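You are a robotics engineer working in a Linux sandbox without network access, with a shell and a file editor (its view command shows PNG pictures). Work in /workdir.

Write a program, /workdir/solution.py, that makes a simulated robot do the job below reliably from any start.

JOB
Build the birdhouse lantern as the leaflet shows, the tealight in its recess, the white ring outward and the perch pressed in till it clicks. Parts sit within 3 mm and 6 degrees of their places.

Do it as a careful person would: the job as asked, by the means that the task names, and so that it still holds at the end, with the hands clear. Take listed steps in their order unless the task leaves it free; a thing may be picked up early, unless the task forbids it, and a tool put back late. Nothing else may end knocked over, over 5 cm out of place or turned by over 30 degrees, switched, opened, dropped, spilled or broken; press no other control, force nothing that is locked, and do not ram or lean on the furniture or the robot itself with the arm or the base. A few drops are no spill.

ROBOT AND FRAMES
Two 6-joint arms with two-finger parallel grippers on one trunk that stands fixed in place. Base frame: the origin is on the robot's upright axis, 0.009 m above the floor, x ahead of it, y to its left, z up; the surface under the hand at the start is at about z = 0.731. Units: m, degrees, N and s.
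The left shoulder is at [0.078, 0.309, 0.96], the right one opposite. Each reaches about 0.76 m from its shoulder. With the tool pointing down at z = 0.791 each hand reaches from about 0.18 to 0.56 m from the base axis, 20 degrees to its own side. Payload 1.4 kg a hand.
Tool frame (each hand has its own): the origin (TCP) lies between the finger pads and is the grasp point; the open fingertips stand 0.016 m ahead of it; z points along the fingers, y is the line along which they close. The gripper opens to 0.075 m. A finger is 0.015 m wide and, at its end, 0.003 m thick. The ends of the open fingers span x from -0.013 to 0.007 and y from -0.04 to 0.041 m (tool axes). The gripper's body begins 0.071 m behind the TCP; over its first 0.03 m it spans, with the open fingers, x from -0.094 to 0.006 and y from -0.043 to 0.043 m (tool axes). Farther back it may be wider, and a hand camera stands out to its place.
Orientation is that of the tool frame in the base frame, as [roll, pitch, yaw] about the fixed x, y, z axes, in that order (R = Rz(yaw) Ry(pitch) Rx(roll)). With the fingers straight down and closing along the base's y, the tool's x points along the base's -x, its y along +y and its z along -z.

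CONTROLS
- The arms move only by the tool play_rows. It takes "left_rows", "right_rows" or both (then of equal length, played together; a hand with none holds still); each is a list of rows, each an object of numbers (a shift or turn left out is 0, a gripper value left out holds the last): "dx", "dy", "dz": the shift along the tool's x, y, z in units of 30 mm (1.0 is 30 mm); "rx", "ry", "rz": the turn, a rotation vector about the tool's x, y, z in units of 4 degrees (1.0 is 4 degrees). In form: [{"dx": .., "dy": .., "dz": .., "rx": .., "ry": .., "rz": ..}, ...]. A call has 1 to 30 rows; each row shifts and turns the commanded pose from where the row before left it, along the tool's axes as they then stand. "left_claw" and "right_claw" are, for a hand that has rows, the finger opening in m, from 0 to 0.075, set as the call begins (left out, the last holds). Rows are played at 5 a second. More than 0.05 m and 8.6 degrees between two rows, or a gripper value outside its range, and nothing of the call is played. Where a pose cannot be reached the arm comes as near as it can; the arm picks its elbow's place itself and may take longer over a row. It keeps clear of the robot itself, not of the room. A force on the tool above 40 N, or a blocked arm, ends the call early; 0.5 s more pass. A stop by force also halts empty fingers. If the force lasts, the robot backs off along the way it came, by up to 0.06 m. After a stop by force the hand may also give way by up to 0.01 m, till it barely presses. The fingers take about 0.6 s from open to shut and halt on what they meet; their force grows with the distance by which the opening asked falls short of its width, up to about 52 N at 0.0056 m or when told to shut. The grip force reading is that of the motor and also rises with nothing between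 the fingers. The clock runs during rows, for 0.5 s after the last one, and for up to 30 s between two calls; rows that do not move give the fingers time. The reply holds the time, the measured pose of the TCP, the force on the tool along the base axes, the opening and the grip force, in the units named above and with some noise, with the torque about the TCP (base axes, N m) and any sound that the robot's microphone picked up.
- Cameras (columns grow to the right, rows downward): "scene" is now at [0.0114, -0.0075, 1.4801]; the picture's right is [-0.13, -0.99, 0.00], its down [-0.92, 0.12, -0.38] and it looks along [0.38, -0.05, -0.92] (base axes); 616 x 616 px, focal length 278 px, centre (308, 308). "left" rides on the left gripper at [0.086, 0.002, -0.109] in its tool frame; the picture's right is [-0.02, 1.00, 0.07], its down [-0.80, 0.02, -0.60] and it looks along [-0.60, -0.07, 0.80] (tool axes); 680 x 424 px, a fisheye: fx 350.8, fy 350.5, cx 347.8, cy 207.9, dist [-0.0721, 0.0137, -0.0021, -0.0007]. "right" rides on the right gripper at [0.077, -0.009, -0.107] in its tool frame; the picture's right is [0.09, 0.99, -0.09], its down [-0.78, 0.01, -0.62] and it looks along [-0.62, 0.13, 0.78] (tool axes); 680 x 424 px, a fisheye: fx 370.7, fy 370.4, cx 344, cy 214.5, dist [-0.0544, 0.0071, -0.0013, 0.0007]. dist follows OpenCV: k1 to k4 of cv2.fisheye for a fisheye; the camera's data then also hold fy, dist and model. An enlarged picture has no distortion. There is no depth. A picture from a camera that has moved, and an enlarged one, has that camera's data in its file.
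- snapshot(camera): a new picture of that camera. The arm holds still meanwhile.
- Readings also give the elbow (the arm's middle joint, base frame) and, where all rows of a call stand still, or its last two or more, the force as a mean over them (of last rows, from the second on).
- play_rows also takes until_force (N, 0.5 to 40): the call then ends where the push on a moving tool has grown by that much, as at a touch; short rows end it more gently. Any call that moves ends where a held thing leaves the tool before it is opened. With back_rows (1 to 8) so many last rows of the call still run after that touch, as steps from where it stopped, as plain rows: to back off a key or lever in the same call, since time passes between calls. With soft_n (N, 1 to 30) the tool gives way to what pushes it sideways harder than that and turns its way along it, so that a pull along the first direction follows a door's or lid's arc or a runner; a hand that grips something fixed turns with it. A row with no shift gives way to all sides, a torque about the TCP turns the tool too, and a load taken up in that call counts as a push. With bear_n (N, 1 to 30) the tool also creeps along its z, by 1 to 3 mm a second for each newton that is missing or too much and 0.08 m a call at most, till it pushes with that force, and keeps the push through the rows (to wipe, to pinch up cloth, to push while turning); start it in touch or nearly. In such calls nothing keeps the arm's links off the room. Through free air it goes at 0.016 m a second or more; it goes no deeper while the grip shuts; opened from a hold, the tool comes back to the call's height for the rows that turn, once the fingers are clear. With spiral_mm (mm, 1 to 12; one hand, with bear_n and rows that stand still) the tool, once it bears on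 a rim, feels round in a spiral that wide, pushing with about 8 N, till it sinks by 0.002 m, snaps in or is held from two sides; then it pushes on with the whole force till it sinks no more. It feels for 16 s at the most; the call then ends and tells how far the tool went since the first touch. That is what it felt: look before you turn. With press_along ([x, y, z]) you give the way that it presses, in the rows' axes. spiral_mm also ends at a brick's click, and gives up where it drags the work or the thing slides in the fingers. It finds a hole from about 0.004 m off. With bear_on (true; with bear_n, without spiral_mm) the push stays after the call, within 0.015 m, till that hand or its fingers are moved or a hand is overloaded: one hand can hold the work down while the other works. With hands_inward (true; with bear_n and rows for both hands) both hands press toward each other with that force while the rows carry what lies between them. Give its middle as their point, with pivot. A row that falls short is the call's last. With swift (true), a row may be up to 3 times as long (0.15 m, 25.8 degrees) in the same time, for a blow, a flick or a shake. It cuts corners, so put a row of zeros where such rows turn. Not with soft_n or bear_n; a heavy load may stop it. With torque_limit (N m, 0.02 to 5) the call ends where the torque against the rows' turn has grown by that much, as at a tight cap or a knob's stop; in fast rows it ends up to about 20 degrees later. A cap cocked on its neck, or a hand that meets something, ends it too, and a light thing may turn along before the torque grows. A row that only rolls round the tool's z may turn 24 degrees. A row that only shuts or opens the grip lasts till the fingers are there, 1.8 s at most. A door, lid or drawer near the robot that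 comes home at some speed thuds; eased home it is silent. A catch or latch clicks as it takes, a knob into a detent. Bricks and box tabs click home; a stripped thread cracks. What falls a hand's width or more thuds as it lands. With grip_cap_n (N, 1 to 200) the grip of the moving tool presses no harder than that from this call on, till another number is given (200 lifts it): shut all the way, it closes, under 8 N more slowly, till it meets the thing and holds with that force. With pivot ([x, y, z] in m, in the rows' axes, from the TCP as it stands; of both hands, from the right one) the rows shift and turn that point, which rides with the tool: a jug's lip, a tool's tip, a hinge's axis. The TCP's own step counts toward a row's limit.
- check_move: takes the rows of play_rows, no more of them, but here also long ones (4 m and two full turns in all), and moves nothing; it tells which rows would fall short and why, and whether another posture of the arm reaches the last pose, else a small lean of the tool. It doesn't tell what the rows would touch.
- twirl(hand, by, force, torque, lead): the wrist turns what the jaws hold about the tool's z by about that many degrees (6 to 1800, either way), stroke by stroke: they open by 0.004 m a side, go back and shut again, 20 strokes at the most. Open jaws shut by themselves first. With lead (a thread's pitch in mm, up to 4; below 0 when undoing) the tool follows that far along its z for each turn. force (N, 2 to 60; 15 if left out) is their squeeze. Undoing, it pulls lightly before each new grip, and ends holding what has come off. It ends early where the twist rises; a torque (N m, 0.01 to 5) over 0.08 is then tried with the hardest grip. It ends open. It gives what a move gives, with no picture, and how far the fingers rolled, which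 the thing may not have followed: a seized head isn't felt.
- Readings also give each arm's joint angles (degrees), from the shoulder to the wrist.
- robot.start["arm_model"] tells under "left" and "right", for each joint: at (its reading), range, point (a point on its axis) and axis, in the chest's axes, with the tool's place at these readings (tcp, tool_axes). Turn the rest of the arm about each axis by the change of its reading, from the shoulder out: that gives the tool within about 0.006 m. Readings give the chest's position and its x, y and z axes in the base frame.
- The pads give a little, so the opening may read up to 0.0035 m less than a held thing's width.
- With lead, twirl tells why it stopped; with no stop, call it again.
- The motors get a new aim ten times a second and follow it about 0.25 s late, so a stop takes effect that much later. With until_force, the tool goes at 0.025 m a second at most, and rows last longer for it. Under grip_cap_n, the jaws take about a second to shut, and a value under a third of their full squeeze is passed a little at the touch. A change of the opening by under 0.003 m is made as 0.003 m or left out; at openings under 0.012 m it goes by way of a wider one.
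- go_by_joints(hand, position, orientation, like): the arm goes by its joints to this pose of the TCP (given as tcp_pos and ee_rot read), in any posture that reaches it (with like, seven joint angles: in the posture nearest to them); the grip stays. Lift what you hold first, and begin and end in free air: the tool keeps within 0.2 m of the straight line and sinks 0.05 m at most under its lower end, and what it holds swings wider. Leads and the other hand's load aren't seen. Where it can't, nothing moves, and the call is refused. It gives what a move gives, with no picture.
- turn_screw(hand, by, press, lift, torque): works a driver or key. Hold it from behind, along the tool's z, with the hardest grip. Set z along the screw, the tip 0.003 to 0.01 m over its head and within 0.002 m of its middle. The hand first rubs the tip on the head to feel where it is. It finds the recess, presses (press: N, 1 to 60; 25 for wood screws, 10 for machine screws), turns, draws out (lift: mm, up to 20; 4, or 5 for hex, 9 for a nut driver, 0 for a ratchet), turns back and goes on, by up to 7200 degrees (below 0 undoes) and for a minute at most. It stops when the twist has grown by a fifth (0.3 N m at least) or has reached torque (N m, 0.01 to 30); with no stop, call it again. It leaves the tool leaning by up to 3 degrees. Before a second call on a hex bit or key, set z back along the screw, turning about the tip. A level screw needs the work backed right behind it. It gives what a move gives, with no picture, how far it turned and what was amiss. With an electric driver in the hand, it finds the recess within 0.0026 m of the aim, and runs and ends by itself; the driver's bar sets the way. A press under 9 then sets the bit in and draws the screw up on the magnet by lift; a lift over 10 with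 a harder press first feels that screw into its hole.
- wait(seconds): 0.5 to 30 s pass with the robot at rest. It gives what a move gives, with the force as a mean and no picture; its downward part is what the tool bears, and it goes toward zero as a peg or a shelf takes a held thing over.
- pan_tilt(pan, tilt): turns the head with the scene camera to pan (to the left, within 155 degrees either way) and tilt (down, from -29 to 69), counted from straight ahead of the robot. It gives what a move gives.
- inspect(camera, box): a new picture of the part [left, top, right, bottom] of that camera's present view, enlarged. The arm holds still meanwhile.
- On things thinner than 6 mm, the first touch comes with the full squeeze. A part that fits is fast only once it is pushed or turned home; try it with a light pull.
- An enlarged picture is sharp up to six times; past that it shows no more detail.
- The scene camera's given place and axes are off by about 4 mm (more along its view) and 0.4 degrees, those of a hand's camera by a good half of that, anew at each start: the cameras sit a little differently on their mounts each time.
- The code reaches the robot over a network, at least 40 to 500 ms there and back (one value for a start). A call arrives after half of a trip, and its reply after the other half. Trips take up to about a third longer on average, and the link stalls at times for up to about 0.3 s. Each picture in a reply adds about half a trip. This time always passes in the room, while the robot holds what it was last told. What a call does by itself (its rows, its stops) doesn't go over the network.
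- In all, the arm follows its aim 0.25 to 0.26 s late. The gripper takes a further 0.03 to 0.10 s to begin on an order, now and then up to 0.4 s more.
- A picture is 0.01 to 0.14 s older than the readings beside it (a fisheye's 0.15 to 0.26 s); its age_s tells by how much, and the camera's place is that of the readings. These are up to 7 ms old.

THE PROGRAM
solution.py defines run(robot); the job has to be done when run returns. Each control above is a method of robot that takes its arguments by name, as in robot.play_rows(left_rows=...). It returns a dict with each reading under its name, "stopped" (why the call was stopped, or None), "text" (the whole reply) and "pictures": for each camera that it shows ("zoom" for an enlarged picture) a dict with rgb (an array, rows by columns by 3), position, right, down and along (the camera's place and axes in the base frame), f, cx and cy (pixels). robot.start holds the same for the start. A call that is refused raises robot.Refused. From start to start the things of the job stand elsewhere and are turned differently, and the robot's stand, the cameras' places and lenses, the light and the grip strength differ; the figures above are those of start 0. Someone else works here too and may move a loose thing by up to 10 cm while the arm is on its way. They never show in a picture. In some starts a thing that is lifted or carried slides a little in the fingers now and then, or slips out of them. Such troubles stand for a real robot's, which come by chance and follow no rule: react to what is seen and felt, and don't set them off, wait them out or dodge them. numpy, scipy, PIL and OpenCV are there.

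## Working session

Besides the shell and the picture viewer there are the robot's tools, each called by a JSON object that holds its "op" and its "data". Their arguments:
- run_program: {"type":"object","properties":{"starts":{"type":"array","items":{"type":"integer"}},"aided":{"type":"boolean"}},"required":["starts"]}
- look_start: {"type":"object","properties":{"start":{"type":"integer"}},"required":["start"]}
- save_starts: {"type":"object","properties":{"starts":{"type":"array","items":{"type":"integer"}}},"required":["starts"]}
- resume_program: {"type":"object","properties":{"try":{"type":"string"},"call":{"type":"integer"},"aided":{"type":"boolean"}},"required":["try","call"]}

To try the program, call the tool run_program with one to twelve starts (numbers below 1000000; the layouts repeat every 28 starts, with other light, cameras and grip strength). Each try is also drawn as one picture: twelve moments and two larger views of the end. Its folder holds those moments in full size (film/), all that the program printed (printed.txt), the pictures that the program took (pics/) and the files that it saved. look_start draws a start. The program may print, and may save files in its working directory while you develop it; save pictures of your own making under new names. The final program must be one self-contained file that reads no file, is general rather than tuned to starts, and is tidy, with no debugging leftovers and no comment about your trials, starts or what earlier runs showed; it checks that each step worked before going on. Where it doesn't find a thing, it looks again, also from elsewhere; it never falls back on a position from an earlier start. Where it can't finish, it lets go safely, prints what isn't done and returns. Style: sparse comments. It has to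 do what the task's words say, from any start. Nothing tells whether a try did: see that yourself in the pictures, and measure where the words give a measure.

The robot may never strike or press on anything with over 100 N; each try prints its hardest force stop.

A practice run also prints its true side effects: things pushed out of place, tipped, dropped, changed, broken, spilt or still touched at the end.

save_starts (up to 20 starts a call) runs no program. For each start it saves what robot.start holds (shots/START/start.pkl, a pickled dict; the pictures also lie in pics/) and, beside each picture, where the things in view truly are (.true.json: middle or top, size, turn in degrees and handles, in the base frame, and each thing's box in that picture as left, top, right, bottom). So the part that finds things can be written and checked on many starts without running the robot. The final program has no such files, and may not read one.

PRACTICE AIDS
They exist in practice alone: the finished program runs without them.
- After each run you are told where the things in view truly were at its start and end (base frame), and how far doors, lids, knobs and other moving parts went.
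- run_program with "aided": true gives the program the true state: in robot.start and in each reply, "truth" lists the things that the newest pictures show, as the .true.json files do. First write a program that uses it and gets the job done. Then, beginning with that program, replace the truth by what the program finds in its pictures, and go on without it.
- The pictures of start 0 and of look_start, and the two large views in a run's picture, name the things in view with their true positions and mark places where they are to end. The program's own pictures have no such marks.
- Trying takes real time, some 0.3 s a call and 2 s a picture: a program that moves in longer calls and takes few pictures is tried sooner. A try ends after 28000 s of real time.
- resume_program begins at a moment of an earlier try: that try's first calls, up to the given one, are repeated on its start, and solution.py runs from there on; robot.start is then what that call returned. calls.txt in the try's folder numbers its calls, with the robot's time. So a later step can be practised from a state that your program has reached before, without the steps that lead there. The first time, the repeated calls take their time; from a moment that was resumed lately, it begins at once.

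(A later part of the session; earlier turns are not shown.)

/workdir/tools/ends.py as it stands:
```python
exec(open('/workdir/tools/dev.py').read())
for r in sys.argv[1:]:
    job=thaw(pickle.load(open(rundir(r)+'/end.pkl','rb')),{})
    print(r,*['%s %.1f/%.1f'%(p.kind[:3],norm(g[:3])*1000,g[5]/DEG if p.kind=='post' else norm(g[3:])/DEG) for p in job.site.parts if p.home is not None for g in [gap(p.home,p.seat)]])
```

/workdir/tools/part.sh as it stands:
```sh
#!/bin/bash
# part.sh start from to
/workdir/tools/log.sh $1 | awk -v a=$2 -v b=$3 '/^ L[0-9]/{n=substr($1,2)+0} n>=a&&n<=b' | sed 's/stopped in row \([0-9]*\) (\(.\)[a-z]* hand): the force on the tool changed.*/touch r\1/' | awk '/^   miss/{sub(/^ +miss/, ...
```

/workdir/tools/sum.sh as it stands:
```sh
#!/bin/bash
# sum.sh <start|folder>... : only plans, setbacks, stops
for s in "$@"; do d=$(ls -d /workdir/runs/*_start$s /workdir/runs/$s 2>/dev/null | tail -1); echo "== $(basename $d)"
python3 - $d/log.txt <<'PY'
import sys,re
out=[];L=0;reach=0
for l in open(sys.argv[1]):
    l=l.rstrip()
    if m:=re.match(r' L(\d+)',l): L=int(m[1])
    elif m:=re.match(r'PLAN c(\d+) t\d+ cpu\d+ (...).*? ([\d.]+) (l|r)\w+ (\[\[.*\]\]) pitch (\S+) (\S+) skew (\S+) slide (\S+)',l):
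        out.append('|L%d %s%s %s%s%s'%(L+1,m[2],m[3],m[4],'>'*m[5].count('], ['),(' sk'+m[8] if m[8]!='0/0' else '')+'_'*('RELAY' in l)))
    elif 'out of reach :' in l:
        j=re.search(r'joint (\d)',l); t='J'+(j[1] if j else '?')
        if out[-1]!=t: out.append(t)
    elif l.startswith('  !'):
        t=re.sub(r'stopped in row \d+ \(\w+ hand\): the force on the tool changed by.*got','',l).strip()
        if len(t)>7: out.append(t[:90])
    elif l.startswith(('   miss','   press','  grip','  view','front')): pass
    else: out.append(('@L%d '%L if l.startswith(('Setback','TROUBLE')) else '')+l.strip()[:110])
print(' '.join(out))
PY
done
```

{"op": "run_program", "data": {"starts": [2,6,9,10,11,15]}}

```text
start 2: the program ran to its end; ended at 1086 s after 650 calls; force stops 0; side effects: none; picture: runs/040_start2/film.png
truly, at the start (base frame, m): birdhouse floor middle [0.429, -0.042, 0.753], turned -112.0 degrees; corner post middle [0.565, 0.214, 0.794], turned 94.0 degrees; corner post middle [0.628, 0.218, 0.794], turned 102.0 degrees; corner post middle [0.569, 0.156, 0.794], turned -168.0 degrees; corner post middle [0.632, 0.161, 0.794], turned -176.0 degrees; entrance wall middle [0.641, -0.292, 0.81], turned -82.0 degrees; low wall middle [0.567, -0.194, 0.789], turned 99.0 degrees; low wall middle [0.581, -0.301, 0.789], turned 98.0 degrees; gable wall middle [0.626, -0.186, 0.81], turned -82.0 degrees; roof middle [0.394, 0.18, 0.782], turned 152.0 degrees; wooden bird middle [0.37, -0.216, 0.769], turned -129.0 degrees; battery tealight middle [0.489, 0.254, 0.764], turned -120.0 degrees; perch middle [0.474, -0.198, 0.752], turned -102.0 degrees; warp roller middle [0.315, 0.341, 0.762], turned -1.0 degrees; bead cup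 middle [0.3, 0.562, 0.758], turned -39.0 degrees; warp roller middle [0.415, 0.346, 0.762], turned 4.0 degrees
truly, at the end (base frame, m): birdhouse floor middle [0.431, -0.045, 0.753], turned -110.0 degrees; corner post middle [0.41, 0.014, 0.794], turned 71.0 degrees; corner post middle [0.453, -0.104, 0.794], turned -108.0 degrees; corner post middle [0.377, -0.076, 0.794], turned 160.0 degrees; entrance wall middle [0.393, -0.032, 0.821], turned -110.0 degrees; low wall middle [0.415, -0.09, 0.8], turned 160.0 degrees; low wall middle [0.448, 0.0, 0.8], turned 160.0 degrees; gable wall middle [0.469, -0.058, 0.821], turned 70.0 degrees; roof middle [0.432, -0.045, 0.865], turned 71.0 degrees; wooden bird middle [0.434, -0.041, 0.913], turned -110.0 degrees; battery tealight middle [0.431, -0.045, 0.774], turned -45.0 degrees; perch middle [0.376, -0.025, 0.799], turned -111.0 degrees; bead cup middle [0.3, 0.562, 0.758], turned -39.0 degrees; thumb nut middle [0.355, 0.614, 0.753], turned -98.0 degrees; warp roller middle [0.315, 0.341, 0.762], turned -1.0 degrees; thumb nut middle [0.332, 0.768, 0.753], turned -142.0 degrees

start 6: the program ran to its end; ended at 1607 s after 1102 calls; force stops 0; side effects: none; picture: runs/040_start6/film.png
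truly, at the start (base frame, m): birdhouse floor middle [0.472, -0.078, 0.754], turned 40.0 degrees; corner post middle [0.675, 0.105, 0.795], turned 56.0 degrees; corner post middle [0.728, 0.069, 0.795], turned -41.0 degrees; corner post middle [0.642, 0.057, 0.795], turned -26.0 degrees; corner post middle [0.695, 0.021, 0.795], turned 146.0 degrees; entrance wall middle [0.453, -0.283, 0.811], turned -124.0 degrees; low wall middle [0.401, -0.249, 0.79], turned 56.0 degrees; low wall middle [0.341, -0.34, 0.79], turned 56.0 degrees; gable wall middle [0.393, -0.374, 0.811], turned -124.0 degrees; roof middle [0.527, 0.122, 0.783], turned -108.0 degrees; wooden bird middle [0.372, 0.029, 0.769], turned -3.0 degrees; battery tealight middle [0.342, -0.129, 0.764], turned 137.0 degrees; perch middle [0.298, -0.08, 0.753], turned -129.0 degrees; wall rack middle [0.399, -0.313, 0.755], turned -124.0 degrees; leaflet middle [0.601, -0.375, 0.886], turned -129.0 degrees; bead handle middle [0.227, -0.549, 0.764], turned -55.0 degrees
truly, at the end (base frame, m): birdhouse floor middle [0.476, -0.081, 0.754], turned 41.0 degrees; corner post middle [0.486, -0.018, 0.795], turned 41.0 degrees; corner post middle [0.539, -0.08, 0.795], turned -51.0 degrees; corner post middle [0.465, -0.144, 0.795], turned -138.0 degrees; corner post middle [0.412, -0.081, 0.795], turned 130.0 degrees; entrance wall middle [0.448, -0.049, 0.822], turned -140.0 degrees; low wall middle [0.438, -0.113, 0.801], turned -50.0 degrees; low wall middle [0.513, -0.049, 0.801], turned 131.0 degrees; gable wall middle [0.502, -0.112, 0.822], turned -139.0 degrees; roof middle [0.476, -0.081, 0.867], turned -140.0 degrees; wooden bird middle [0.479, -0.078, 0.916], turned -141.0 degrees; battery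 tealight middle [0.475, -0.081, 0.775], turned -94.0 degrees; perch middle [0.437, -0.036, 0.8], turned -140.0 degrees; napkin holder middle [0.059, -0.422, 0.76], turned -133.0 degrees; bead handle middle [0.227, -0.549, 0.764], turned -55.0 degrees; bead handle middle [0.191, -0.641, 0.764], turned -66.0 degrees

start 9: the program ran to its end; ended at 1102 s after 785 calls; force stops 0; side effects: none; picture: runs/040_start9/film.png
truly, at the start (base frame, m): birdhouse floor middle [0.494, 0.294, 0.756], turned -169.0 degrees; corner post middle [0.556, 0.011, 0.798], turned 164.0 degrees; corner post middle [0.491, 0.025, 0.798], turned 168.0 degrees; corner post middle [0.568, 0.07, 0.798], turned -102.0 degrees; corner post middle [0.503, 0.084, 0.798], turned -99.0 degrees; entrance wall middle [0.474, 0.492, 0.815], turned 96.0 degrees; low wall middle [0.537, 0.499, 0.793], turned -84.0 degrees; low wall middle [0.525, 0.611, 0.793], turned -84.0 degrees; gable wall middle [0.461, 0.604, 0.815], turned 96.0 degrees; roof middle [0.261, 0.416, 0.785], turned -70.0 degrees; wooden bird middle [0.25, 0.21, 0.772], turned -1.0 degrees; battery tealight middle [0.305, 0.553, 0.766], turned -18.0 degrees; perch middle [0.429, 0.16, 0.755], turned -87.0 degrees; napkin holder middle [0.429, -0.244, 0.76], turned -81.0 degrees; wall rack middle [0.498, 0.551, 0.757], turned 96.0 degrees; warp roller middle [0.19, 0.671, 0.762], turned 39.0 degrees
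truly, at the end (base frame, m): birdhouse floor middle [0.499, 0.296, 0.756], turned -168.0 degrees; corner post middle [0.458, 0.245, 0.798], turned -166.0 degrees; corner post middle [0.441, 0.328, 0.798], turned 99.0 degrees; corner post middle [0.557, 0.265, 0.798], turned -80.0 degrees; corner post middle [0.54, 0.348, 0.798], turned 13.0 degrees; entrance wall middle [0.508, 0.255, 0.826], turned 11.0 degrees; low wall middle [0.549, 0.306, 0.804], turned 102.0 degrees; low wall middle [0.449, 0.286, 0.804], turned 102.0 degrees; gable wall middle [0.491, 0.337, 0.826], turned 12.0 degrees; roof middle [0.499, 0.296, 0.873], turned 12.0 degrees; wooden bird middle [0.494, 0.295, 0.923], turned 11.0 degrees; battery tealight middle [0.499, 0.296, 0.777], turned -1.0 degrees; perch middle [0.511, 0.237, 0.804], turned 10.0 degrees; warp roller middle [0.19, 0.671, 0.762], turned 39.0 degrees; warp roller middle [0.329, 0.703, 0.762], turned 51.0 degrees

start 10: the program ran to its end; ended at 1201 s after 756 calls; force stops 0; side effects: none; picture: runs/040_start10/film.png
truly, at the start (base frame, m): birdhouse floor middle [0.494, 0.051, 0.753], turned -88.0 degrees; corner post middle [0.517, 0.354, 0.793], turned 167.0 degrees; corner post middle [0.579, 0.348, 0.793], turned 175.0 degrees; corner post middle [0.512, 0.297, 0.793], turned -90.0 degrees; corner post middle [0.574, 0.292, 0.793], turned -87.0 degrees; entrance wall middle [0.67, -0.182, 0.809], turned -91.0 degrees; low wall middle [0.611, -0.075, 0.788], turned 89.0 degrees; low wall middle [0.609, -0.181, 0.788], turned 89.0 degrees; gable wall middle [0.671, -0.075, 0.809], turned -91.0 degrees; roof middle [0.357, 0.222, 0.781], turned -71.0 degrees; wooden bird middle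 [0.504, -0.091, 0.768], turned 64.0 degrees; battery tealight middle [0.444, -0.087, 0.763], turned 38.0 degrees; perch middle [0.529, -0.174, 0.752], turned -74.0 degrees; warp roller middle [0.22, 0.435, 0.761], turned 14.0 degrees; bead cup middle [0.278, 0.583, 0.757], turned -46.0 degrees; warp roller middle [0.381, 0.469, 0.761], turned 11.0 degrees
truly, at the end (base frame, m): birdhouse floor middle [0.49, 0.053, 0.753], turned -88.0 degrees; corner post middle [0.448, 0.1, 0.793], turned 92.0 degrees; corner post middle [0.451, 0.005, 0.793], turned -179.0 degrees; entrance wall middle [0.531, 0.055, 0.819], turned 92.0 degrees; low wall middle [0.487, 0.1, 0.798], turned 2.0 degrees; low wall middle [0.491, 0.006, 0.798], turned 1.0 degrees; gable wall middle [0.45, 0.053, 0.819], turned -87.0 degrees; roof middle [0.493, 0.054, 0.863], turned -88.0 degrees; wooden bird middle [0.494, 0.05, 0.911], turned 91.0 degrees; battery tealight middle [0.491, 0.054, 0.773], turned 1.0 degrees; perch middle [0.548, 0.056, 0.798], turned 95.0 degrees; warp roller middle [0.22, 0.435, 0.761], turned 14.0 degrees; bead cup middle [0.278, 0.583, 0.757], turned -46.0 degrees; thumb nut middle [0.234, 0.709, 0.753], turned -78.0 degrees; warp roller middle [0.381, 0.469, 0.761], turned 11.0 degrees; thumb nut middle [0.218, 0.788, 0.753], turned -78.0 degrees

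start 11: the program ran to its end; ended at 1722 s after 957 calls; force stops 0; side effects: none; picture: runs/040_start11/film.png
truly, at the start (base frame, m): birdhouse floor middle [0.522, -0.152, 0.74], turned -120.0 degrees; corner post middle [0.567, 0.176, 0.781], turned 163.0 degrees; corner post middle [0.627, 0.154, 0.781], turned 76.0 degrees; corner post middle [0.547, 0.122, 0.781], turned -22.0 degrees; corner post middle [0.607, 0.1, 0.781], turned 160.0 degrees; entrance wall middle [0.581, -0.353, 0.797], turned -120.0 degrees; low wall middle [0.527, -0.322, 0.776], turned 60.0 degrees; low wall middle [0.474, -0.416, 0.776], turned 60.0 degrees; gable wall middle [0.527, -0.447, 0.797], turned -120.0 degrees; roof middle [0.395, 0.042, 0.768], turned -89.0 degrees; wooden bird middle [0.687, -0.15, 0.756], turned -157.0 degrees; battery tealight middle [0.729, 0.08, 0.75], turned 162.0 degrees; perch middle [0.326, -0.185, 0.739], turned -88.0 degrees; napkin holder middle [0.308, -0.6, 0.745], turned -102.0 degrees; warp roller middle [0.437, 0.339, 0.749], turned -3.0 degrees; bead cup middle [0.44, 0.466, 0.743], turned -124.0 degrees
truly, at the end (base frame, m): birdhouse floor middle [0.52, -0.154, 0.74], turned -125.0 degrees; corner post middle [0.459, -0.17, 0.781], turned 144.0 degrees; corner post middle [0.514, -0.091, 0.781], turned 56.0 degrees; corner post middle [0.526, -0.217, 0.781], turned -123.0 degrees; corner post middle [0.581, -0.137, 0.781], turned -36.0 degrees; entrance wall middle [0.487, -0.131, 0.807], turned -124.0 degrees; low wall middle [0.492, -0.193, 0.786], turned -36.0 degrees; roof middle [0.52, -0.154, 0.852], turned -125.0 degrees; wooden bird middle [0.68, -0.174, 0.738], turned 155.0 degrees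; perch middle [0.472, -0.121, 0.786], turned 56.0 degrees; napkin holder middle [0.308, -0.6, 0.745], turned -102.0 degrees

start 15: the program ran to its end; ended at 886 s after 631 calls; force stops 0; side effects: none; picture: runs/040_start15/film.png
truly, at the start (base frame, m): birdhouse floor middle [0.501, -0.071, 0.752], turned -117.0 degrees; corner post middle [0.49, -0.222, 0.797], turned 46.0 degrees; corner post middle [0.534, -0.276, 0.797], turned -141.0 degrees; corner post middle [0.441, -0.263, 0.797], turned 39.0 degrees; corner post middle [0.485, -0.317, 0.797], turned 129.0 degrees; entrance wall middle [0.678, 0.018, 0.815], turned -121.0 degrees; low wall middle [0.681, 0.154, 0.792], turned 59.0 degrees; low wall middle [0.622, 0.051, 0.792], turned 59.0 degrees; gable wall middle [0.739, 0.119, 0.815], turned -121.0 degrees; roof middle [0.553, 0.17, 0.784], turned 60.0 degrees; wooden bird middle [0.324, -0.065, 0.77], turned -152.0 degrees; battery tealight middle [0.579, -0.169, 0.763], turned -142.0 degrees; perch middle [0.377, -0.203, 0.751], turned -118.0 degrees; bead handle middle [0.27, -0.578, 0.763], turned -25.0 degrees; napkin holder middle [0.156, -0.411, 0.758], turned -129.0 degrees; bead handle middle [0.369, -0.513, 0.763], turned -27.0 degrees
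truly, at the end (base frame, m): birdhouse floor middle [0.504, -0.073, 0.752], turned -118.0 degrees; corner post middle [0.489, -0.005, 0.797], turned 63.0 degrees; corner post middle [0.518, -0.14, 0.797], turned -116.0 degrees; corner post middle [0.568, -0.047, 0.797], turned -30.0 degrees; corner post middle [0.439, -0.098, 0.797], turned 151.0 degrees; entrance wall middle [0.464, -0.051, 0.826], turned -118.0 degrees; low wall middle [0.528, -0.026, 0.803], turned -27.0 degrees; low wall middle [0.478, -0.119, 0.803], turned -29.0 degrees; gable wall middle [0.542, -0.093, 0.826], turned 62.0 degrees; roof middle [0.502, -0.072, 0.875], turned 62.0 degrees; wooden bird middle [0.504, -0.067, 0.929], turned -118.0 degrees; battery tealight middle [0.503, -0.074, 0.775], turned -76.0 degrees; perch middle [0.447, -0.042, 0.803], turned -118.0 degrees; napkin holder middle [0.156, -0.411, 0.758], turned -129.0 degrees; bead handle middle [0.27, -0.578, 0.763], turned -25.0 degrees; bead handle middle [0.369, -0.513, 0.763], turned -27.0 degrees
```

```bash
cd /workdir && tools/sum.sh 2 6 9 10 11 15; python3 tools/ends.py 2 6 9 10 11 15
```

```text
== 040_start2
|L1 tea0.3 l |L15 pos0.0 l |L23 pos0.1 l |L31 pos0.1 l |L39 pos1.0 l |L49 low0.9 r sk0/-5 TUG c270 [-33.3 17.7 0.0 | -0.0 -0.0 21.1] |L57 low0.3 r |L65 ent9.0 r>> sk0/2 |L79 gab0.7 r sk0/-3 |L89 per7.2 r_ |L94 per4.3 l !c553 heard: snap |L104 roo0.1 l |L113 bir0.0 r UNDONE [] END calls 650 scale 0.953 level 0.7404
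== 040_start6
|L1 tea0.1 r |L11 pos0.4 l TUG c84 [-13.1 9.9 0.0 | 0.0 -0.0 -0.3] |L23 pos3.3 l |L33 pos6.1 r sk-5/0 |L43 pos8.2 l>> |L57 low0.2 r |L65 low5.3 r> @L95 Setback: the low wall does not go in |L96 low2.2 l @L120 Setback: the low wall does not go in |L121 low3.7 l |L126 ent0.1 r |L134 gab0.1 r |L142 per4.5 r_ |L147 per1.4 l !c995 heard: snap |L156 roo0.1 l |L164 bir5.8 l> UNDONE [] END calls 1102 scale 0.972 level 0.7494
== 040_start9
|L1 tea0.1 l |L19 pos0.0 l |L27 pos0.1 l |L35 pos0.1 l |L43 pos0.1 l |L65 low2.2 l sk0/-7 |L73 low2.8 l |L81 ent0.1 l |L89 gab0.2 l |L97 per3.3 r @L100 Setback: the perch does not sit in the hand as planned |L101 per3.0 r !c614 heard: snap |L110 roo0.2 l |L118 bir6.3 l> UNDONE [] END calls 785 scale 1.003 level 0.7337
== 040_start10
|L1 tea0.6 l |L9 pos0.0 l |L27 pos0.1 l |L35 pos0.1 l |L44 pos0.1 l |L52 low3.3 r sk-5/-3 TUG c296 [-22.4 -26.7 0.0 | -0.0 0.0 -15.6] |L60 low0.7 r |L68 ent8.9 r>> |L90 gab0.8 r @L90 Setback: the gable wall has shifted |L91 gab2.5 r sk0/-12 |L99 per10.5 r_ |L104 per6.8 l !c647 heard: snap |L114 roo0.1 l |L122 bir3.4 r UNDONE [] END calls 756 scale 0.951 level 0.7396
== 040_start11
DRAG c17 tealight left [ -90. -156.] HUNT c39 tealight / 11 75 None [718.  65. 753.] lean 0  1s dragged [11.8 -16.8 -4.4 | 0.0 -0.0 0.2] DRAG c39 tealight left [-127. -127.] HUNT c59 tealight / 11 8 76 None [721.  65. 751.] lean 0  1s dragged [3.1 -0.3 -1.3 | 0.0 -0.0 -0.5] DRAG c59 tealight left [-127. -127.] HUNT c80 tealight / 9 7 7 76 None [724.  63. 751.] lean 0  1s dragged [2.9 -1.3 -0.5 | -0.0 -0.0 0.3] DRAG c80 tealight left [-127. -127.] dragged [-119.5 -127.9 -0.4 | 0.0 -0.0 1.5] |L5 tea1.5 r |L13 pos0.1 l |L31 pos0.6 l |L41 pos1.4 r |L49 pos8.8 l>> |L71 low0.1 r |L79 low0.3 r |L87 ent0.3 r |L95 gab0.1 r |L103 per9.1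 r_ |L108 per5.2 l !c754 stopped in row 2 (left hand): the held thing left the tool; the commanded pose is no @L115 Setback: the perch slipped out of the fingers HUNT c766 perch / 3 3 97 None [439. -92. 726.] lean 0  2s |L116 per12.1 r_ |L121 per7.7 l !c856 heard: snap |L132 roo0.1 r DRAG c903 bird right [ -75. -130.] !c923 left hand out of reach, : row 8 (row 8: joint 4 at its end (1 is at the shoulder); s !c926 left hand out of reach, : row 3 (row 3: joint 4 at its end (1 is at the shoulder); s !c929 left hand out of reach, : row 2 (row 2: joint 4 at its end (1 is at the shoulder); s !c934 right hand out of reach, : row 9 (row 9: joint 4 at its end (1 is at the shoulder);  HUNT c936 bird / 8 53 47 -6 / 0 25 18 23 / 0 28 27 / 0 34 15 25 / 0 32 32 36 / 0 30 26 27 / 0 33 32 31 34 / 11 dragged [4.5 -62.5 15.0 | -74.7 -38.5 71.7] @L140 Setback: there is no way to take the bird to its place @L140 Setback: there is no way to take the bird to its place @L140 Setback: there is no way to take the bird to its place @L140 TROUBLE there is no way to take the bird to its place UNDONE ['bird'] END calls 957 scale 0.958 level 0.7197
== 040_start15
|L1 tea0.5 r |L9 pos0.0 r |L17 pos0.0 r |L25 pos0.1 r |L33 pos0.2 r |L45 low3.9 r sk0/-8 TUG c236 [-14.3 -0.1 0.0 | 0.0 -0.0 7.0] |L53 low10.6 l sk-15/-3 |L61 ent1.4 r |L69 gab10.5 l> sk-15/-1 @L69 Setback: the gable wall is not where it was HUNT c381 gable wall / 87 wall rack [715. 107. 814.] lean 6  0s |L70 gab13.8 l> sk-15/-11 |L83 per2.9 l !c505 heard: snap |L92 roo0.2 l @L92 Setback: the roof is not where it was HUNT c525 roof / 49 87 None [536. 204. 783.] lean 0  5s |L93 roo2.6 l |L101 bir1.2 r UNDONE [] END calls 631 scale 1.052 level 0.7438
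2 gab 0.1/0.2 ent 0.5/0.8 low 1.1/0.1 low 0.5/1.7 pos 0.2/1.0 pos 0.3/-1.5 pos 0.0/0.1 pos 0.6/0.1 roo 1.2/0.9 bir 0.9/0.8 per 0.0/1.1 tea 0.2/0.0
6 gab 0.1/0.1 ent 0.4/1.2 low 0.2/0.5 low 0.4/0.2 pos 0.2/1.2 pos 0.0/-1.0 pos 0.2/1.1 pos 0.7/-1.1 roo 1.5/0.1 bir 1.0/1.4 per 0.1/0.1 tea 0.0/0.0
9 gab 0.7/0.1 ent 0.0/0.1 low 0.1/0.1 low 0.3/0.0 pos 0.2/1.6 pos 0.3/-1.8 pos 0.0/-0.4 pos 0.2/1.7 roo 1.6/0.5 bir 1.5/2.2 per 0.0/0.0 tea 0.0/0.0
10 gab 0.3/0.9 ent 0.5/0.3 low 0.6/0.5 low 0.0/0.0 pos 0.1/0.3 pos 0.2/-1.8 pos 0.1/0.3 pos 0.0/0.5 roo 3.3/0.4 bir 0.7/0.7 per 0.0/0.0 tea 0.0/0.0
11 gab 0.1/0.1 ent 0.5/0.8 low 1.0/0.5 low 1.4/0.7 pos 0.3/-1.5 pos 1.1/0.7 pos 0.0/0.1 pos 0.1/-1.3 roo 1.0/0.4 per 0.1/0.3 tea 0.6/0.0
15 gab 0.1/0.2 ent 0.6/1.2 low 0.8/0.5 low 1.2/0.8 pos 0.1/1.2 pos 0.2/1.9 pos 0.3/-2.4 pos 0.1/-1.4 roo 3.2/0.4 bir 0.9/1.2 per 0.2/0.9 tea 0.2/0.0
```

```bash
cd /workdir && cat tools/ends.py; cat src/c_kit.py; tools/part.sh 10 117 122; tools/part.sh 15 96 101
```

```text
exec(open('/workdir/tools/dev.py').read())
for r in sys.argv[1:]:
    job=thaw(pickle.load(open(rundir(r)+'/end.pkl','rb')),{})
    print(r,*['%s %.1f/%.1f'%(p.kind[:3],norm(g[:3])*1000,g[5]/DEG if p.kind=='post' else norm(g[3:])/DEG) for p in job.site.parts if p.home is not None for g in [gap(p.home,p.seat)]])


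# ---------------------------------------------------------------- the kit, at nominal size (mm)

WALLS = ("low wall", "gable wall", "entrance wall")
SIDEWAYS, LENGTHWAYS = np.array([X, Z, -Y]), np.array([Y, Z, X])
SOCKETS = [(50, 42), (-50, 42), (-50, -42), (50, -42)]
RACK_SOCKETS = [(-80, -33), (-80, 33), (-20, -33), (-20, 33)]
RACK_SLOTS = [(-56, -32), (56, -32), (-56, 32), (56, 32)]
GABLE = [(-44, 0), (44, 0), (44, 93.1), (0, 124), (-44, 93.1)]
POST = [(-10, -10), (10, -10), (10, -2.5), (5.4, -2.5), (5.4, 2.5), (10, 2.5), (10, 10), (2.5, 10), (2.5, 5.4),
        (-2.5, 5.4), (-2.5, 10), (-10, 10)]
SLOPES = [(-75.8, 5.6), (-75.8, 0), (0, 53.1), (75.8, 0), (75.8, 5.6), (0, 58.8)]
BIRD = [(-30.1, 39.6), (-28, 34.3), (-24.5, 27.8), (-19.5, 21.6), (-14, 17.3), (-9, 15.1), (-2.5, 14.2), (4, 14.9), (9, 16.9),
        (14, 20.6), (17.8, 25.8), (20, 32.3), (20.8, 38.3), (19.5, 42.8), (16, 46.3), (11.3, 48), (7, 46.8), (3.6, 43.3),
        (1, 38.6), (-1.5, 35.1), (-5, 33.3), (-10, 32.9), (-16, 33.9), (-22, 36.3), (-27, 39)]
WING = [(-16.3, 28), (-13, 24), (-7.5, 20.7), (-3.5, 19.7), (1.5, 21.6), (7.2, 25.8), (5, 28.2), (-1.5, 30.2), (-13, 29.3)]
FINGER_FACE = [(6.3, -58), (6.3, 12), (4.3, 14), (-1.7, 14), (-9.1, 11.5), (-27.7, -9), (-52.7, -31), (-94, -58)]
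FINGER_BACK = [(3.6, -55), (23.9, -55), (6.3, -11), (2.8, 12), (0.2, 14), (0, 12)]
LEAFLET_FACE = np.array([X, [0, 0.5, 0.866], [0, -0.866, 0.5]])


def heart(height):
    t = np.linspace(2 * np.pi, 0, 28, endpoint=False)
    up = 13 * np.cos(t) - 5 * np.cos(2 * t) - 2 * np.cos(3 * t) - np.cos(4 * t)
    return np.c_[16 * np.sin(t) ** 3, up] * 1.06 + (0, height)


def board(outline, colour=None, half=2.0):
    return Prism(outline, -half, half, colour, SIDEWAYS)


def rod(diameter, sides, low, high, colour=None):
    return Prism(ring(diameter, sides=sides), low, high, colour, LENGTHWAYS)


def finger(side):
    splay = turn(np.array([2.9, 0, -0.25]) * side * DEG)
    return Shape([Prism(FINGER_FACE, *sorted((-0.5 * side, -2.1 * side)), None, SIDEWAYS @ splay.T),
                  Prism(FINGER_BACK, *sorted((4.3 * side, 6.8 * side)), None, [side * Y, Z, side * X])])


SHAPES = {
    "floor": Shape([Prism(oblong(150, 134, 7), 0, 16, "brown")],
                   [Prism(oblong(13.3, 13.3, centre=c), 3.6, 16) for c in SOCKETS] + [Prism(ring(41), 10.5, 16)]),
    "post rack": Shape([Prism(oblong(210, 110, 6), 0, 16)],
                       [Prism(oblong(13.3, 13.3, centre=c), 3.6, 16) for c in RACK_SOCKETS]
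                       + [Prism(ring(7.4, (60, 0), 12), 6, 16)]),
    "wall rack": Shape([Prism(oblong(220, 110, 6), 0, 19)], [Prism(oblong(93, 5.5, centre=c), 5, 19) for c in RACK_SLOTS]),
    "tealight": Shape([Prism(ring(38), 0, 18.6, "white"), Prism(ring(8, sides=12), 21, 29, "yellow"),
                       Prism(ring(2.5, sides=6), 33, 36)]),
    "post": Shape([Prism(POST, 0, 80), Prism(oblong(11.6, 11.6), -11, 0)]),
    "low wall": Shape([board(oblong(72.4, 80, centre=(0, 40)), "teal")], [board(heart(48))]),
    "gable wall": Shape([board(GABLE, "green")], [board(heart(68))]),
    "entrance wall": Shape([board(GABLE, "yellow")], [board(ring(28.4, (0, 72))), board(ring(6.2, (0, 40), 12))]),
    "perch": Shape([rod(5.45, 12, 0, 6.3), rod(3.6, 12, 6.3, 7.3), rod(16.3, 6, -3.5, -0.55, "red"), rod(15.2, 6, -4.1, 0, "red"),
                    rod(8.2, 12, -24, -4.1), rod(16.15, 6, -39.6, -24.6, "red"), rod(14.9, 6, -40.2, -24, "red")]),
    "roof": Shape([board(SLOPES, "red", 61.8), Prism(oblong(16, 125.8), 53.8, 74.2, "white")],
                  [Prism(ring(7, sides=12), 62, 74.2)]),
    "bird": Shape([board(BIRD, "blue", 6.3), board(WING, None, 6.6), board([(20, 36), (26.3, 38.2), (20, 40.6)], None, 2.5),
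                   Prism(ring(6, sides=12), 0, 11), Prism(ring(13, sides=12), 11, 16)]),
    "leaflet": Shape([Prism(oblong(440, 322, centre=(0, 161)), -3, 0, "white", LEAFLET_FACE)],
                     [Prism(oblong(420, 139, centre=(0, up)), -0.5, 0, None, LEAFLET_FACE) for up in (80, 219)]),
    "plate": Shape([Prism(oblong(300, 820), 810, 893), Prism(oblong(80, 80, centre=(-30, 0)), 893, 1400)]),
    "finger": finger(1),
    "thumb": finger(-1),
    "palm": Shape([Prism(oblong(100, 90, centre=(-44, 0)), -88, -57), Prism(ring(60, (-44, 0), 12), -195, -88),
                   Prism(oblong(30, 36, centre=(-80, 0)), -112, -88), Prism(oblong(90, 18, centre=(30, 0)), -128, -112),
                   Prism(oblong(36, 44, centre=(96, 0)), -144, -112)]),
}
SYMMETRY = {"floor": 180, "roof": 180, "gable wall": 180, "low wall": 180, "post rack": 180, "tealight": 15}


def spot(x, y, z, yaw, scale):
    return upright(np.array([x, y, z]) * scale / 1000, yaw * DEG)

 L117 c669 slr gab79 ent71 pos69 per76 tea39 roo*96 r[-2.9 2.3 0.6|0.4 0.2 0.1] gab[-0.9 0.8 -0.2|0.6 0 0.5] roo*[-0.1 0.3 -0.3|-0.1 0 0] M [4.0 3.3 20.1] [3.4 3.3 20.7] [0.4 -1.1 0.4] [3 5 -2]
 L118 c675 slr gab63 ent20 low48 pos46 per83 tea34 roo*97 roo*[-0.3 -0.2 0|0.1 0 0] M [-0.2 -0.4 2.6] [0.1 -0.4 2.5] [-0.1 -0.3 -0.2] [0 0 -2]
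 L119 c684 lr flo79 gab53 low54 pos59 per80 tea39 roo*91 roo*[0.4 0 -0.2|-0.1 0 -0.1] M [1.2 -0.1 -6.9] [0.8 -0.1 -6.6] [0.2 -0.2 0.1] [0 1 0]
 L120 c687 lr gab48 low44 pos28 per74 tea38 roo*91 roo*[-0.1 -0.1 0|0 0 0.1] M [0.2 -2.6 -11.6] [-0.2 -2.6 -12.9] [-0.8 0 -0.2] [-2 -3 4]
 L121 c691 lr gab47 low43 pos39 roo91 per72 tea25 roo[-0.6 -2.3 0.5|-0.2 -0.4 0.1]
PLAN c691 t1548 cpu148 bird 3.4 right [[10.0 0 38.0]] pitch 50 50 skew 0/0 slide 0 [0. 0.] 
 L122 c696 sr bir90 r[-1.0 1.6 -0.4|0.1 0 0.3] bir[0.8 -0.2 0|0 0 0.4]

 L96 c542 slr gab46 ent94 low36 per93 roo*94 l[-1.1 -1.4 -1.9|0.5 0 0] r[-1.1 2.8 1.8|0.1 -0.1 0] roo*[-0.2 -0.1 0.2|0 -0.1 0] M [1.1 4.6 13.8] [1.2 4.6 15.5] [1.1 -0.8 -0.1] [0 2 1]
 L97 c548 slr gab20 ent92 low28 low45 pos59 per93 tea56 roo*94 roo*[0.5 0.3 0.4|0 0.1 0] M [0 1.1 3.5] [0.1 1.1 3.9] [0.3 -0.1 0] [-2 -3 -1]
  !c555 touch r6
 L98 c559 lr gab9 ent94 low2 low52 pos6 per91 tea52 roo*90 roo*[-0.1 -0.1 -0.2|0 0 0] M [2.0 6.3 -11.3] [1.5 6.2 -8.7] [1.5 -0.3 0] [1 3 -2]
 L99 c562 lr gab10 ent92 low51 pos5 per94 roo*89 roo*[-0.2 -0.1 0.1|0 0 0] M [-0.1 1.2 -12.2] [-0.4 1.2 -12.4] [-0.1 0.2 -0.2] [0 -1 -1]
 L100 c566 lr gab7 ent64 low56 roo94 per92 tea53 roo[-0.6 1.2 0.5|0.1 -0.3 -0.1]
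PLAN c566 t1139 cpu120 bird 1.2 right [[-20.0 0 31.0]] pitch 30 30 skew 0/0 slide 0 [0. 0.] 
 L101 c570 r bir66 r[-0.2 -1.3 -1.2|-0.4 0 0.1] bir[-0.8 -0.4 0.1|0 0 -0.7]
```

```bash
cd /workdir && tools/part.sh 10 125 140 | cut -c1-260; tools/part.sh 15 104 120 | cut -c1-260; cat src/e_robot.py
```

```text
 L125 c708 slr gab79 ent10 pos46 roo95 per35 bir*87 l[-0.2 -4.2 2.9|-0.3 -0.1 -0.2] r[-1.2 2.2 -1.5|-0.5 0 -0.2] bir*[-0.2 0 0.3|0 -0.9 -0.4] M [1.9 2.5 22.9] [-1.0 -0.7 0] [-2 4 -2]
  view dropped right
 L126 c712 slr gab79 ent13 pos57 roo95 per33 bir*84 bir*[-1.2 0.7 0.3|0.1 -0.1 -0.1] M [0.8 0.7 5.6] [-0.2 -0.2 0.1] [0 1 1]
  !c719 touch r4
 L127 c723 lr gab60 ent13 low57 pos43 roo86 per37 bir*58 bir*[1.4 -0.6 -0.9|0.1 0.2 -0.4] M [-1.2 -0.4 -1.6] [-0.2 0.6 0.5] [1 -1 -1]
  view dropped right
 L128 c730 slr gab80 ent11 low58 pos46 roo95 per34 bir*84 bir*[-0.6 -0.4 0.3|0.4 -0.2 -0.1] M [0.4 -0.5 5.7] [-0.2 -0.1 -0.5] [-2 3 -1]
  !c734 touch r4
 L129 c738 lr gab51 ent12 pos40 roo87 per45 bir*60 roo[0.4 1.3 -0.1|0.1 -0.1 -0.2] bir*[0.9 0.3 -0.3|-0.2 0.4 0.2] M [-1.0 0.1 -3.5] [0.2 0.7 0.3] [1 -2 0]
 L130 c741 lr flo79 gab60 ent12 low51 pos53 roo87 per40 bir*56 roo[0 -2.1 0|-0.3 0 -0.3] bir*[0.4 -0.3 -0.5|0.2 0.1 -0.1] M [-0.9 -0.6 -9.5] [-0.4 -0.1 0.3] [2 -6 5]
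 L131 c745 lr gab60 ent15 low56 pos59 roo88 bir72 per34 r[-1.1 1.5 -0.7|-0.3 -0.1 0.1] bir[-0.2 0 0.7|0.3 0.7 0]
UNDONE []
END calls 756 scale 0.951 level 0.7396

 L104 c581 slr ent97 low37 pos61 roo92 per91 bir*61 l[-0.6 -1.4 0.8|-0.3 0.4 0.2] r[-0.7 0.6 -2.2|-0.7 0 0.1] bir*[-0.5 0 0.8|0 0.2 -0.2] M [2.2 -0.4 19.0] [0 -0.9 0] [4 -3 -1]
 L105 c586 slr gab2 ent97 low40 pos73 roo92 per94 bir*61 bir*[0.2 0.1 0.2|0.1 0 0.3] M [-0.7 -0.7 4.3] [0.1 0.2 -0.1] [-3 3 0]
  !c593 touch r4
 L106 c597 lr gab2 ent91 low31 pos67 roo84 per83 tea3 bir*61 bir*[0.4 0 -0.4|-0.2 0 0.4] M [0.1 -0.5 -1.3] [-0.6 -0.1 -0.5] [-2 1 1]
 L107 c604 slr ent96 low44 low35 pos74 roo91 per93 bir*58 bir*[-0.6 -0.1 -0.2|0.2 0 -0.5] M [0 0.6 7.8] [0.6 -0.1 0.1] [1 0 -1]
 L108 c613 lr gab2 ent90 low47 pos59 roo83 per82 tea3 bir*61 bir*[0.5 0.3 0.1|-0.1 0.1 0.5] M [0.4 -0.5 -7.6] [-0.6 -0.3 -0.4] [-2 1 1]
 L109 c616 lr gab3 ent91 low32 low34 pos70 roo84 per86 bir*62 bir*[-0.2 -0.1 0.1|0.1 0 0] M [0 -0.3 -10.8] [-0.2 0.3 -0.3] [-4 3 6]
 L110 c620 lr gab2 ent92 low45 low35 pos78 roo85 bir62 per83 r[-1.3 1.6 -0.1|0 0.1 0.4] bir[0.1 0.4 0.8|0.4 -0.8 0.7]
UNDONE []
END calls 631 scale 1.052 level 0.7438


# ---------------------------------------------------------------- the robot

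WIDE_OPEN, FINGERTIP = 0.075, 0.016
HAND_MASS_AT = np.array([-0.03, 0, -0.11])
# sections through a finger: z, how far it reaches along x, its thickness, and a margin (mm)
FINGER_RIBS = [(16, -5, 3, 0.5), (8, -14, 4, 0.5), (0, -22, 6, 1), (-10, -33, 8, 2), (-20, -44, 13, 2.5), (-30, -57, 18, 3),
               (-42, -86, 24, 3), (-58, -92, 26, 3)]
FINGER_BALLS = [(x, side * y, z, margin) for z, end, back, margin in FINGER_RIBS
                for x in np.linspace(end, 6, 2 + (6 - end) // 24) for side in (1, -1) for y in (0.5, back)]
FINGER_BALLS += [(x, side * y, z, margin) for a, b in zip(FINGER_RIBS, FINGER_RIBS[1:])
                 for z, end, back, margin in np.linspace(a, b, 2 + int(norm(np.subtract(a, b)[:2]) / (4 + 2 * a[3])))[1:-1]
                 for x, y in ((end, 0.5), (6, back)) for side in (1, -1)]
HAND_BALLS = np.array(FINGER_BALLS + [(x, y, -73, 15) for x in (-82, -56, -32, -6) for y in (-32, 0, 32)]
                      + [(-44, 0, z, 31) for z in (-100, -125, -150, -170)] + [(-78, 0, -96, 21), (90, -3, -120, 27)]
                      + [(x, 0, -120, 9) for x in (-5, 12, 29, 46, 63)]) / 1000
FINGERTIPS = HAND_BALLS[:8, :3]


def hand_balls(opening):
    """Middles and radii of balls that cover a hand, in its tool frame."""
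    sides = np.sign(HAND_BALLS[:, 1]) * (np.arange(len(HAND_BALLS)) < len(FINGER_BALLS))
    return HAND_BALLS[:, :3] + np.multiply.outer(opening, np.outer(sides, Y / 2)), HAND_BALLS[:, 3]


def hand_parts(opening, tool=None):
    return [Part(kind, pose(Y * side * opening / 2), 1.0, tool) for kind, side in (("finger", 1), ("thumb", -1), ("palm", 0))]


def limb_balls(hand, T):
    """Middles and radii of balls that cover an arm from its shoulder to its wrist."""
    q = joints_of(hand, T)[0]
    shoulder, elbow, wrist, knuckle = np.moveaxis(arm_points(hand, q), -2, 0)
    across = np.stack([-np.sin(q[..., 0]), np.cos(q[..., 0]), 0 * q[..., 0]], -1)
    motor = np.cross(across, unit(wrist - knuckle))
    crook = elbow + 0.06 * np.cross(unit(wrist - elbow), across)
    middles = [a + (b - a) * t for a, b in ((shoulder, elbow), (crook, wrist)) for t in np.linspace(0, 1, 7)]
    middles += [knuckle + 0.06 * motor, (wrist + knuckle) / 2 + 0.05 * motor]
    return np.stack(middles, -2), np.array([0.048] * 9 + [0.04] * 5 + [0.04, 0.034])


class Errors:
    """A running estimate of how far the tools truly are from their readings.

    Shared by the arms: shift, yaw and scale of the scene camera's world. For each arm: joint offsets, play and
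    sag under gravity, and a remainder that holds only near the posture of the last look.
    """

    SHARED = [0.007, 0.007, 0.006, 0.5 * DEG, 0.011]
    OWN = np.r_[np.array([0.5, 0.5, 0.5, 1.3, 1.3, 1.3, 0.35, 0.35, 0.35, 1, 1, 3, 3]) * DEG, np.ones(9)]

    def __init__(self, eye):
        self.eye, self.anchors = eye, {hand: np.zeros(6) for hand in HANDS}
        self.covariance = np.diag(np.r_[self.SHARED, self.OWN, self.OWN] ** 2)
        self.state = np.zeros(len(self.covariance))
        self.columns = dict(zip(HANDS, np.split(np.arange(5, len(self.state)), 2)))
        for columns in self.columns.values():
            self.state[columns[6:9]] = 0.9 * DEG

    def kinship(self, hand, read):
        return np.exp(-(norm(joints_of(hand, read)[0] - self.anchors[hand]) / 0.7) ** 2)

    def rates(self, hand, read):
        points, axes = joint_axes(hand, read)
        out = read[:3, 3] - self.eye
        joints = joint_moves(hand, read).T
        levers = (np.cross(apply(read, HAND_MASS_AT) - points, -Z) * axes).sum(1)
        loaded = np.tanh(levers[3:] / (0.02, 0.02, 0.008))
        remainder = np.c_[joints * np.r_[0.15, 0.1, 0.1, 0.8 - 0.6 * loaded ** 2] * DEG, np.eye(6, 3) * 5e-4]
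        J = np.zeros((6, len(self.state)))
        J[:3, :3], J[:, 3], J[:3, 4] = np.eye(3), np.r_[np.cross(Z, out), Z], out
        J[:, self.columns[hand]] = np.c_[joints, joints[:, 3:] * loaded, (joints * levers)[:, 1:5],
                                         remainder * self.kinship(hand, read)]
        return J

    def offset(self, hand, read):
        return self.rates(hand, read) @ self.state

    def expect(self, arms):
        """Moves on to a look from the arms' present postures and gives the joint doubt of their poses."""
        for arm in arms:
            kin, local = self.kinship(arm.hand, arm.read), self.columns[arm.hand][13:]
            self.state[local] *= kin
            self.covariance[local] *= kin
            self.covariance[:, local] *= kin
            self.covariance[local, local] += 1 - 0.7 * kin ** 2
            self.anchors[arm.hand] = joints_of(arm.hand, arm.read)[0]
        J = np.vstack([self.rates(arm.hand, arm.read) for arm in arms])
        return J @ self.covariance @ J.T

    def learn(self, arms, before, after):
        """Takes in the poses that a look gave the arms, and how it narrowed their doubt."""
        J = np.vstack([self.rates(arm.hand, arm.read) for arm in arms])
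        gain = self.covariance @ J.T @ np.linalg.inv(before)
        self.state += gain @ (np.concatenate([gap(arm.read, arm.T) for arm in arms]) - J @ self.state)
        narrowed = self.covariance - gain @ (before - after) @ gain.T
        self.covariance = (narrowed + narrowed.T) / 2

    def take_scale(self):
        """The factor by which the scene camera's world has to grow; it then counts as done."""
        factor, self.state[4] = 1 / (1 + self.state[4]), 0
        return factor


class Arm(Body):
    """One arm. Its pose is the true one of its tool, as far as that is known."""

    def __init__(self, hand, robot, errors):
        super().__init__(np.eye(4))
        self.hand, self.robot, self.errors = hand, robot, errors
        self.load, self.other, self.squeezing = None, None, False
        self.note(robot.start)
        self.aim, self.mount = self.read, Body(np.eye(4), self)
        self.lens = self.mounted(robot.start["pictures"][hand])

    def note(self, reply):
        angles = reply[self.hand + "_ee_rot"]
        self.read = pose(reply[self.hand + "_tcp_pos"], Rotation.from_euler("xyz", angles, degrees=True).as_matrix())
        self.opening, self.force = reply[self.hand + "_grip_width"], np.array(reply[self.hand + "_wrist_force"])
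        self.reckon()

    def reckon(self):
        self.seat = nudged(self.read, self.errors.offset(self.hand, self.read))

    def at(self, T):
        double = copy.copy(self)
        double.seat = T
        return double

    def setting(self, T):
        """The reading at which the tool truly is at T."""
        read = T
        for _ in range(3):
            read = nudged(T, -self.errors.offset(self.hand, read))
        return read

    def mounted(self, picture):
        view = View.of(picture)
        view.seat, view.parent = inverse(self.read) @ view.seat, self.mount
        return view

    def backlash(self):
        """How far a touch may move the tool within the play of its wrist, as a covariance."""
        moves = joint_moves(self.hand, self.read)[3:] * DEG
        return moves.T @ moves

    def hides(self, points, eye):
        middles, radii = limb_balls(self.hand, self.T)
        rays = unit(points - eye)
        along = np.clip(rays @ (middles - eye).T, 0.03, norm(points - eye)[:, None])
        hidden = (norm(eye + along[..., None] * rays[:, None] - middles) < radii).any(1)
        for part in hand_parts(self.opening, self):
            hidden[~hidden] = part.hides(points[~hidden], eye + 0.02 * rays[~hidden])
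        return hidden

    def distance(self, points):
        middles, radii = limb_balls(self.hand, self.T)
        limbs = (norm(points[..., None, :] - middles) - radii).min(-1)
        return np.min([limbs] + [part.distance(points) for part in hand_parts(self.opening, self)], 0)

    def rows(self, aims):
        poses = np.array([self.aim, *aims])
        steps = inverse(poses[:-1]) @ poses[1:]
        return [dict(zip(("dx", "dy", "dz", "rx", "ry", "rz"), map(float, row)))
                for row in np.c_[steps[:, :3, 3] / 0.03, turn_vector(steps[:, :3, :3]) / (4 * DEG)]]

    def play(self, *paths, **options):
        """Sends the commanded pose along a path, and that of the other arm along a second. Gives the last reply."""
        arms = (self, self.other)
        for first in range(0, len(paths[0]), 30):
            legs = {arm: path[first:first + 30] for arm, path in zip(arms, paths)}
            reply = self.robot.play_rows(**{arm.hand + "_rows": arm.rows(leg) for arm, leg in legs.items()}, **options)
            cut = reply["stopped"] or "out of reach" in reply["text"]
            for arm in arms:
                arm.note(reply)
                if arm in legs:
                    arm.aim = arm.read if cut else legs[arm][-1]
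            for arm in arms:
                if arm.load and (arm.opening < 0.001 or arm is self and "left the tool" in str(reply["stopped"])):
                    kind = arm.load.kind
                    arm.load.lose(fall=1.0)
                    raise Trouble(f"the {kind} slipped out of the fingers")
            if cut:
                break
        return reply

    def move(self, T, stride=0.02, **options):
        """Takes the tool straight to T."""
        step = gap(self.read, self.setting(T))
        count = int(max(norm(step[:3]) / stride, norm(step[3:]) / (5 * DEG))) + 1
        return self.play(nudged(self.aim, np.r_[1:count + 1, count][:, None] / count * step), **options)

    def steer(self, T, points=((0, 0, 0),), within=0.0008, tries=3):
        """Moves to T and works against the joints' friction till these points of the tool are in place."""
        for _ in range(tries):
            if self.move(T)["stopped"]:
                raise Trouble(f"the {self.hand} hand met something")
            if norm((apply(self.T, points) - apply(T, points)) * (1, 1, 0.5)).max() < within:
                break

    def ease(self, *ways):
        """Rocks the tool a little along each of these directions."""
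        self.play([shifted(self.aim, way * reach) for way in ways for reach in (0.002, -0.002, 0.0012, -0.0006, 0)])

    def grip(self, opening, force=200):
        self.squeezing = opening == 0
        return self.play([self.aim] * 2, **{self.hand + "_claw": float(np.clip(opening, 0, WIDE_OPEN))}, grip_cap_n=force)
```

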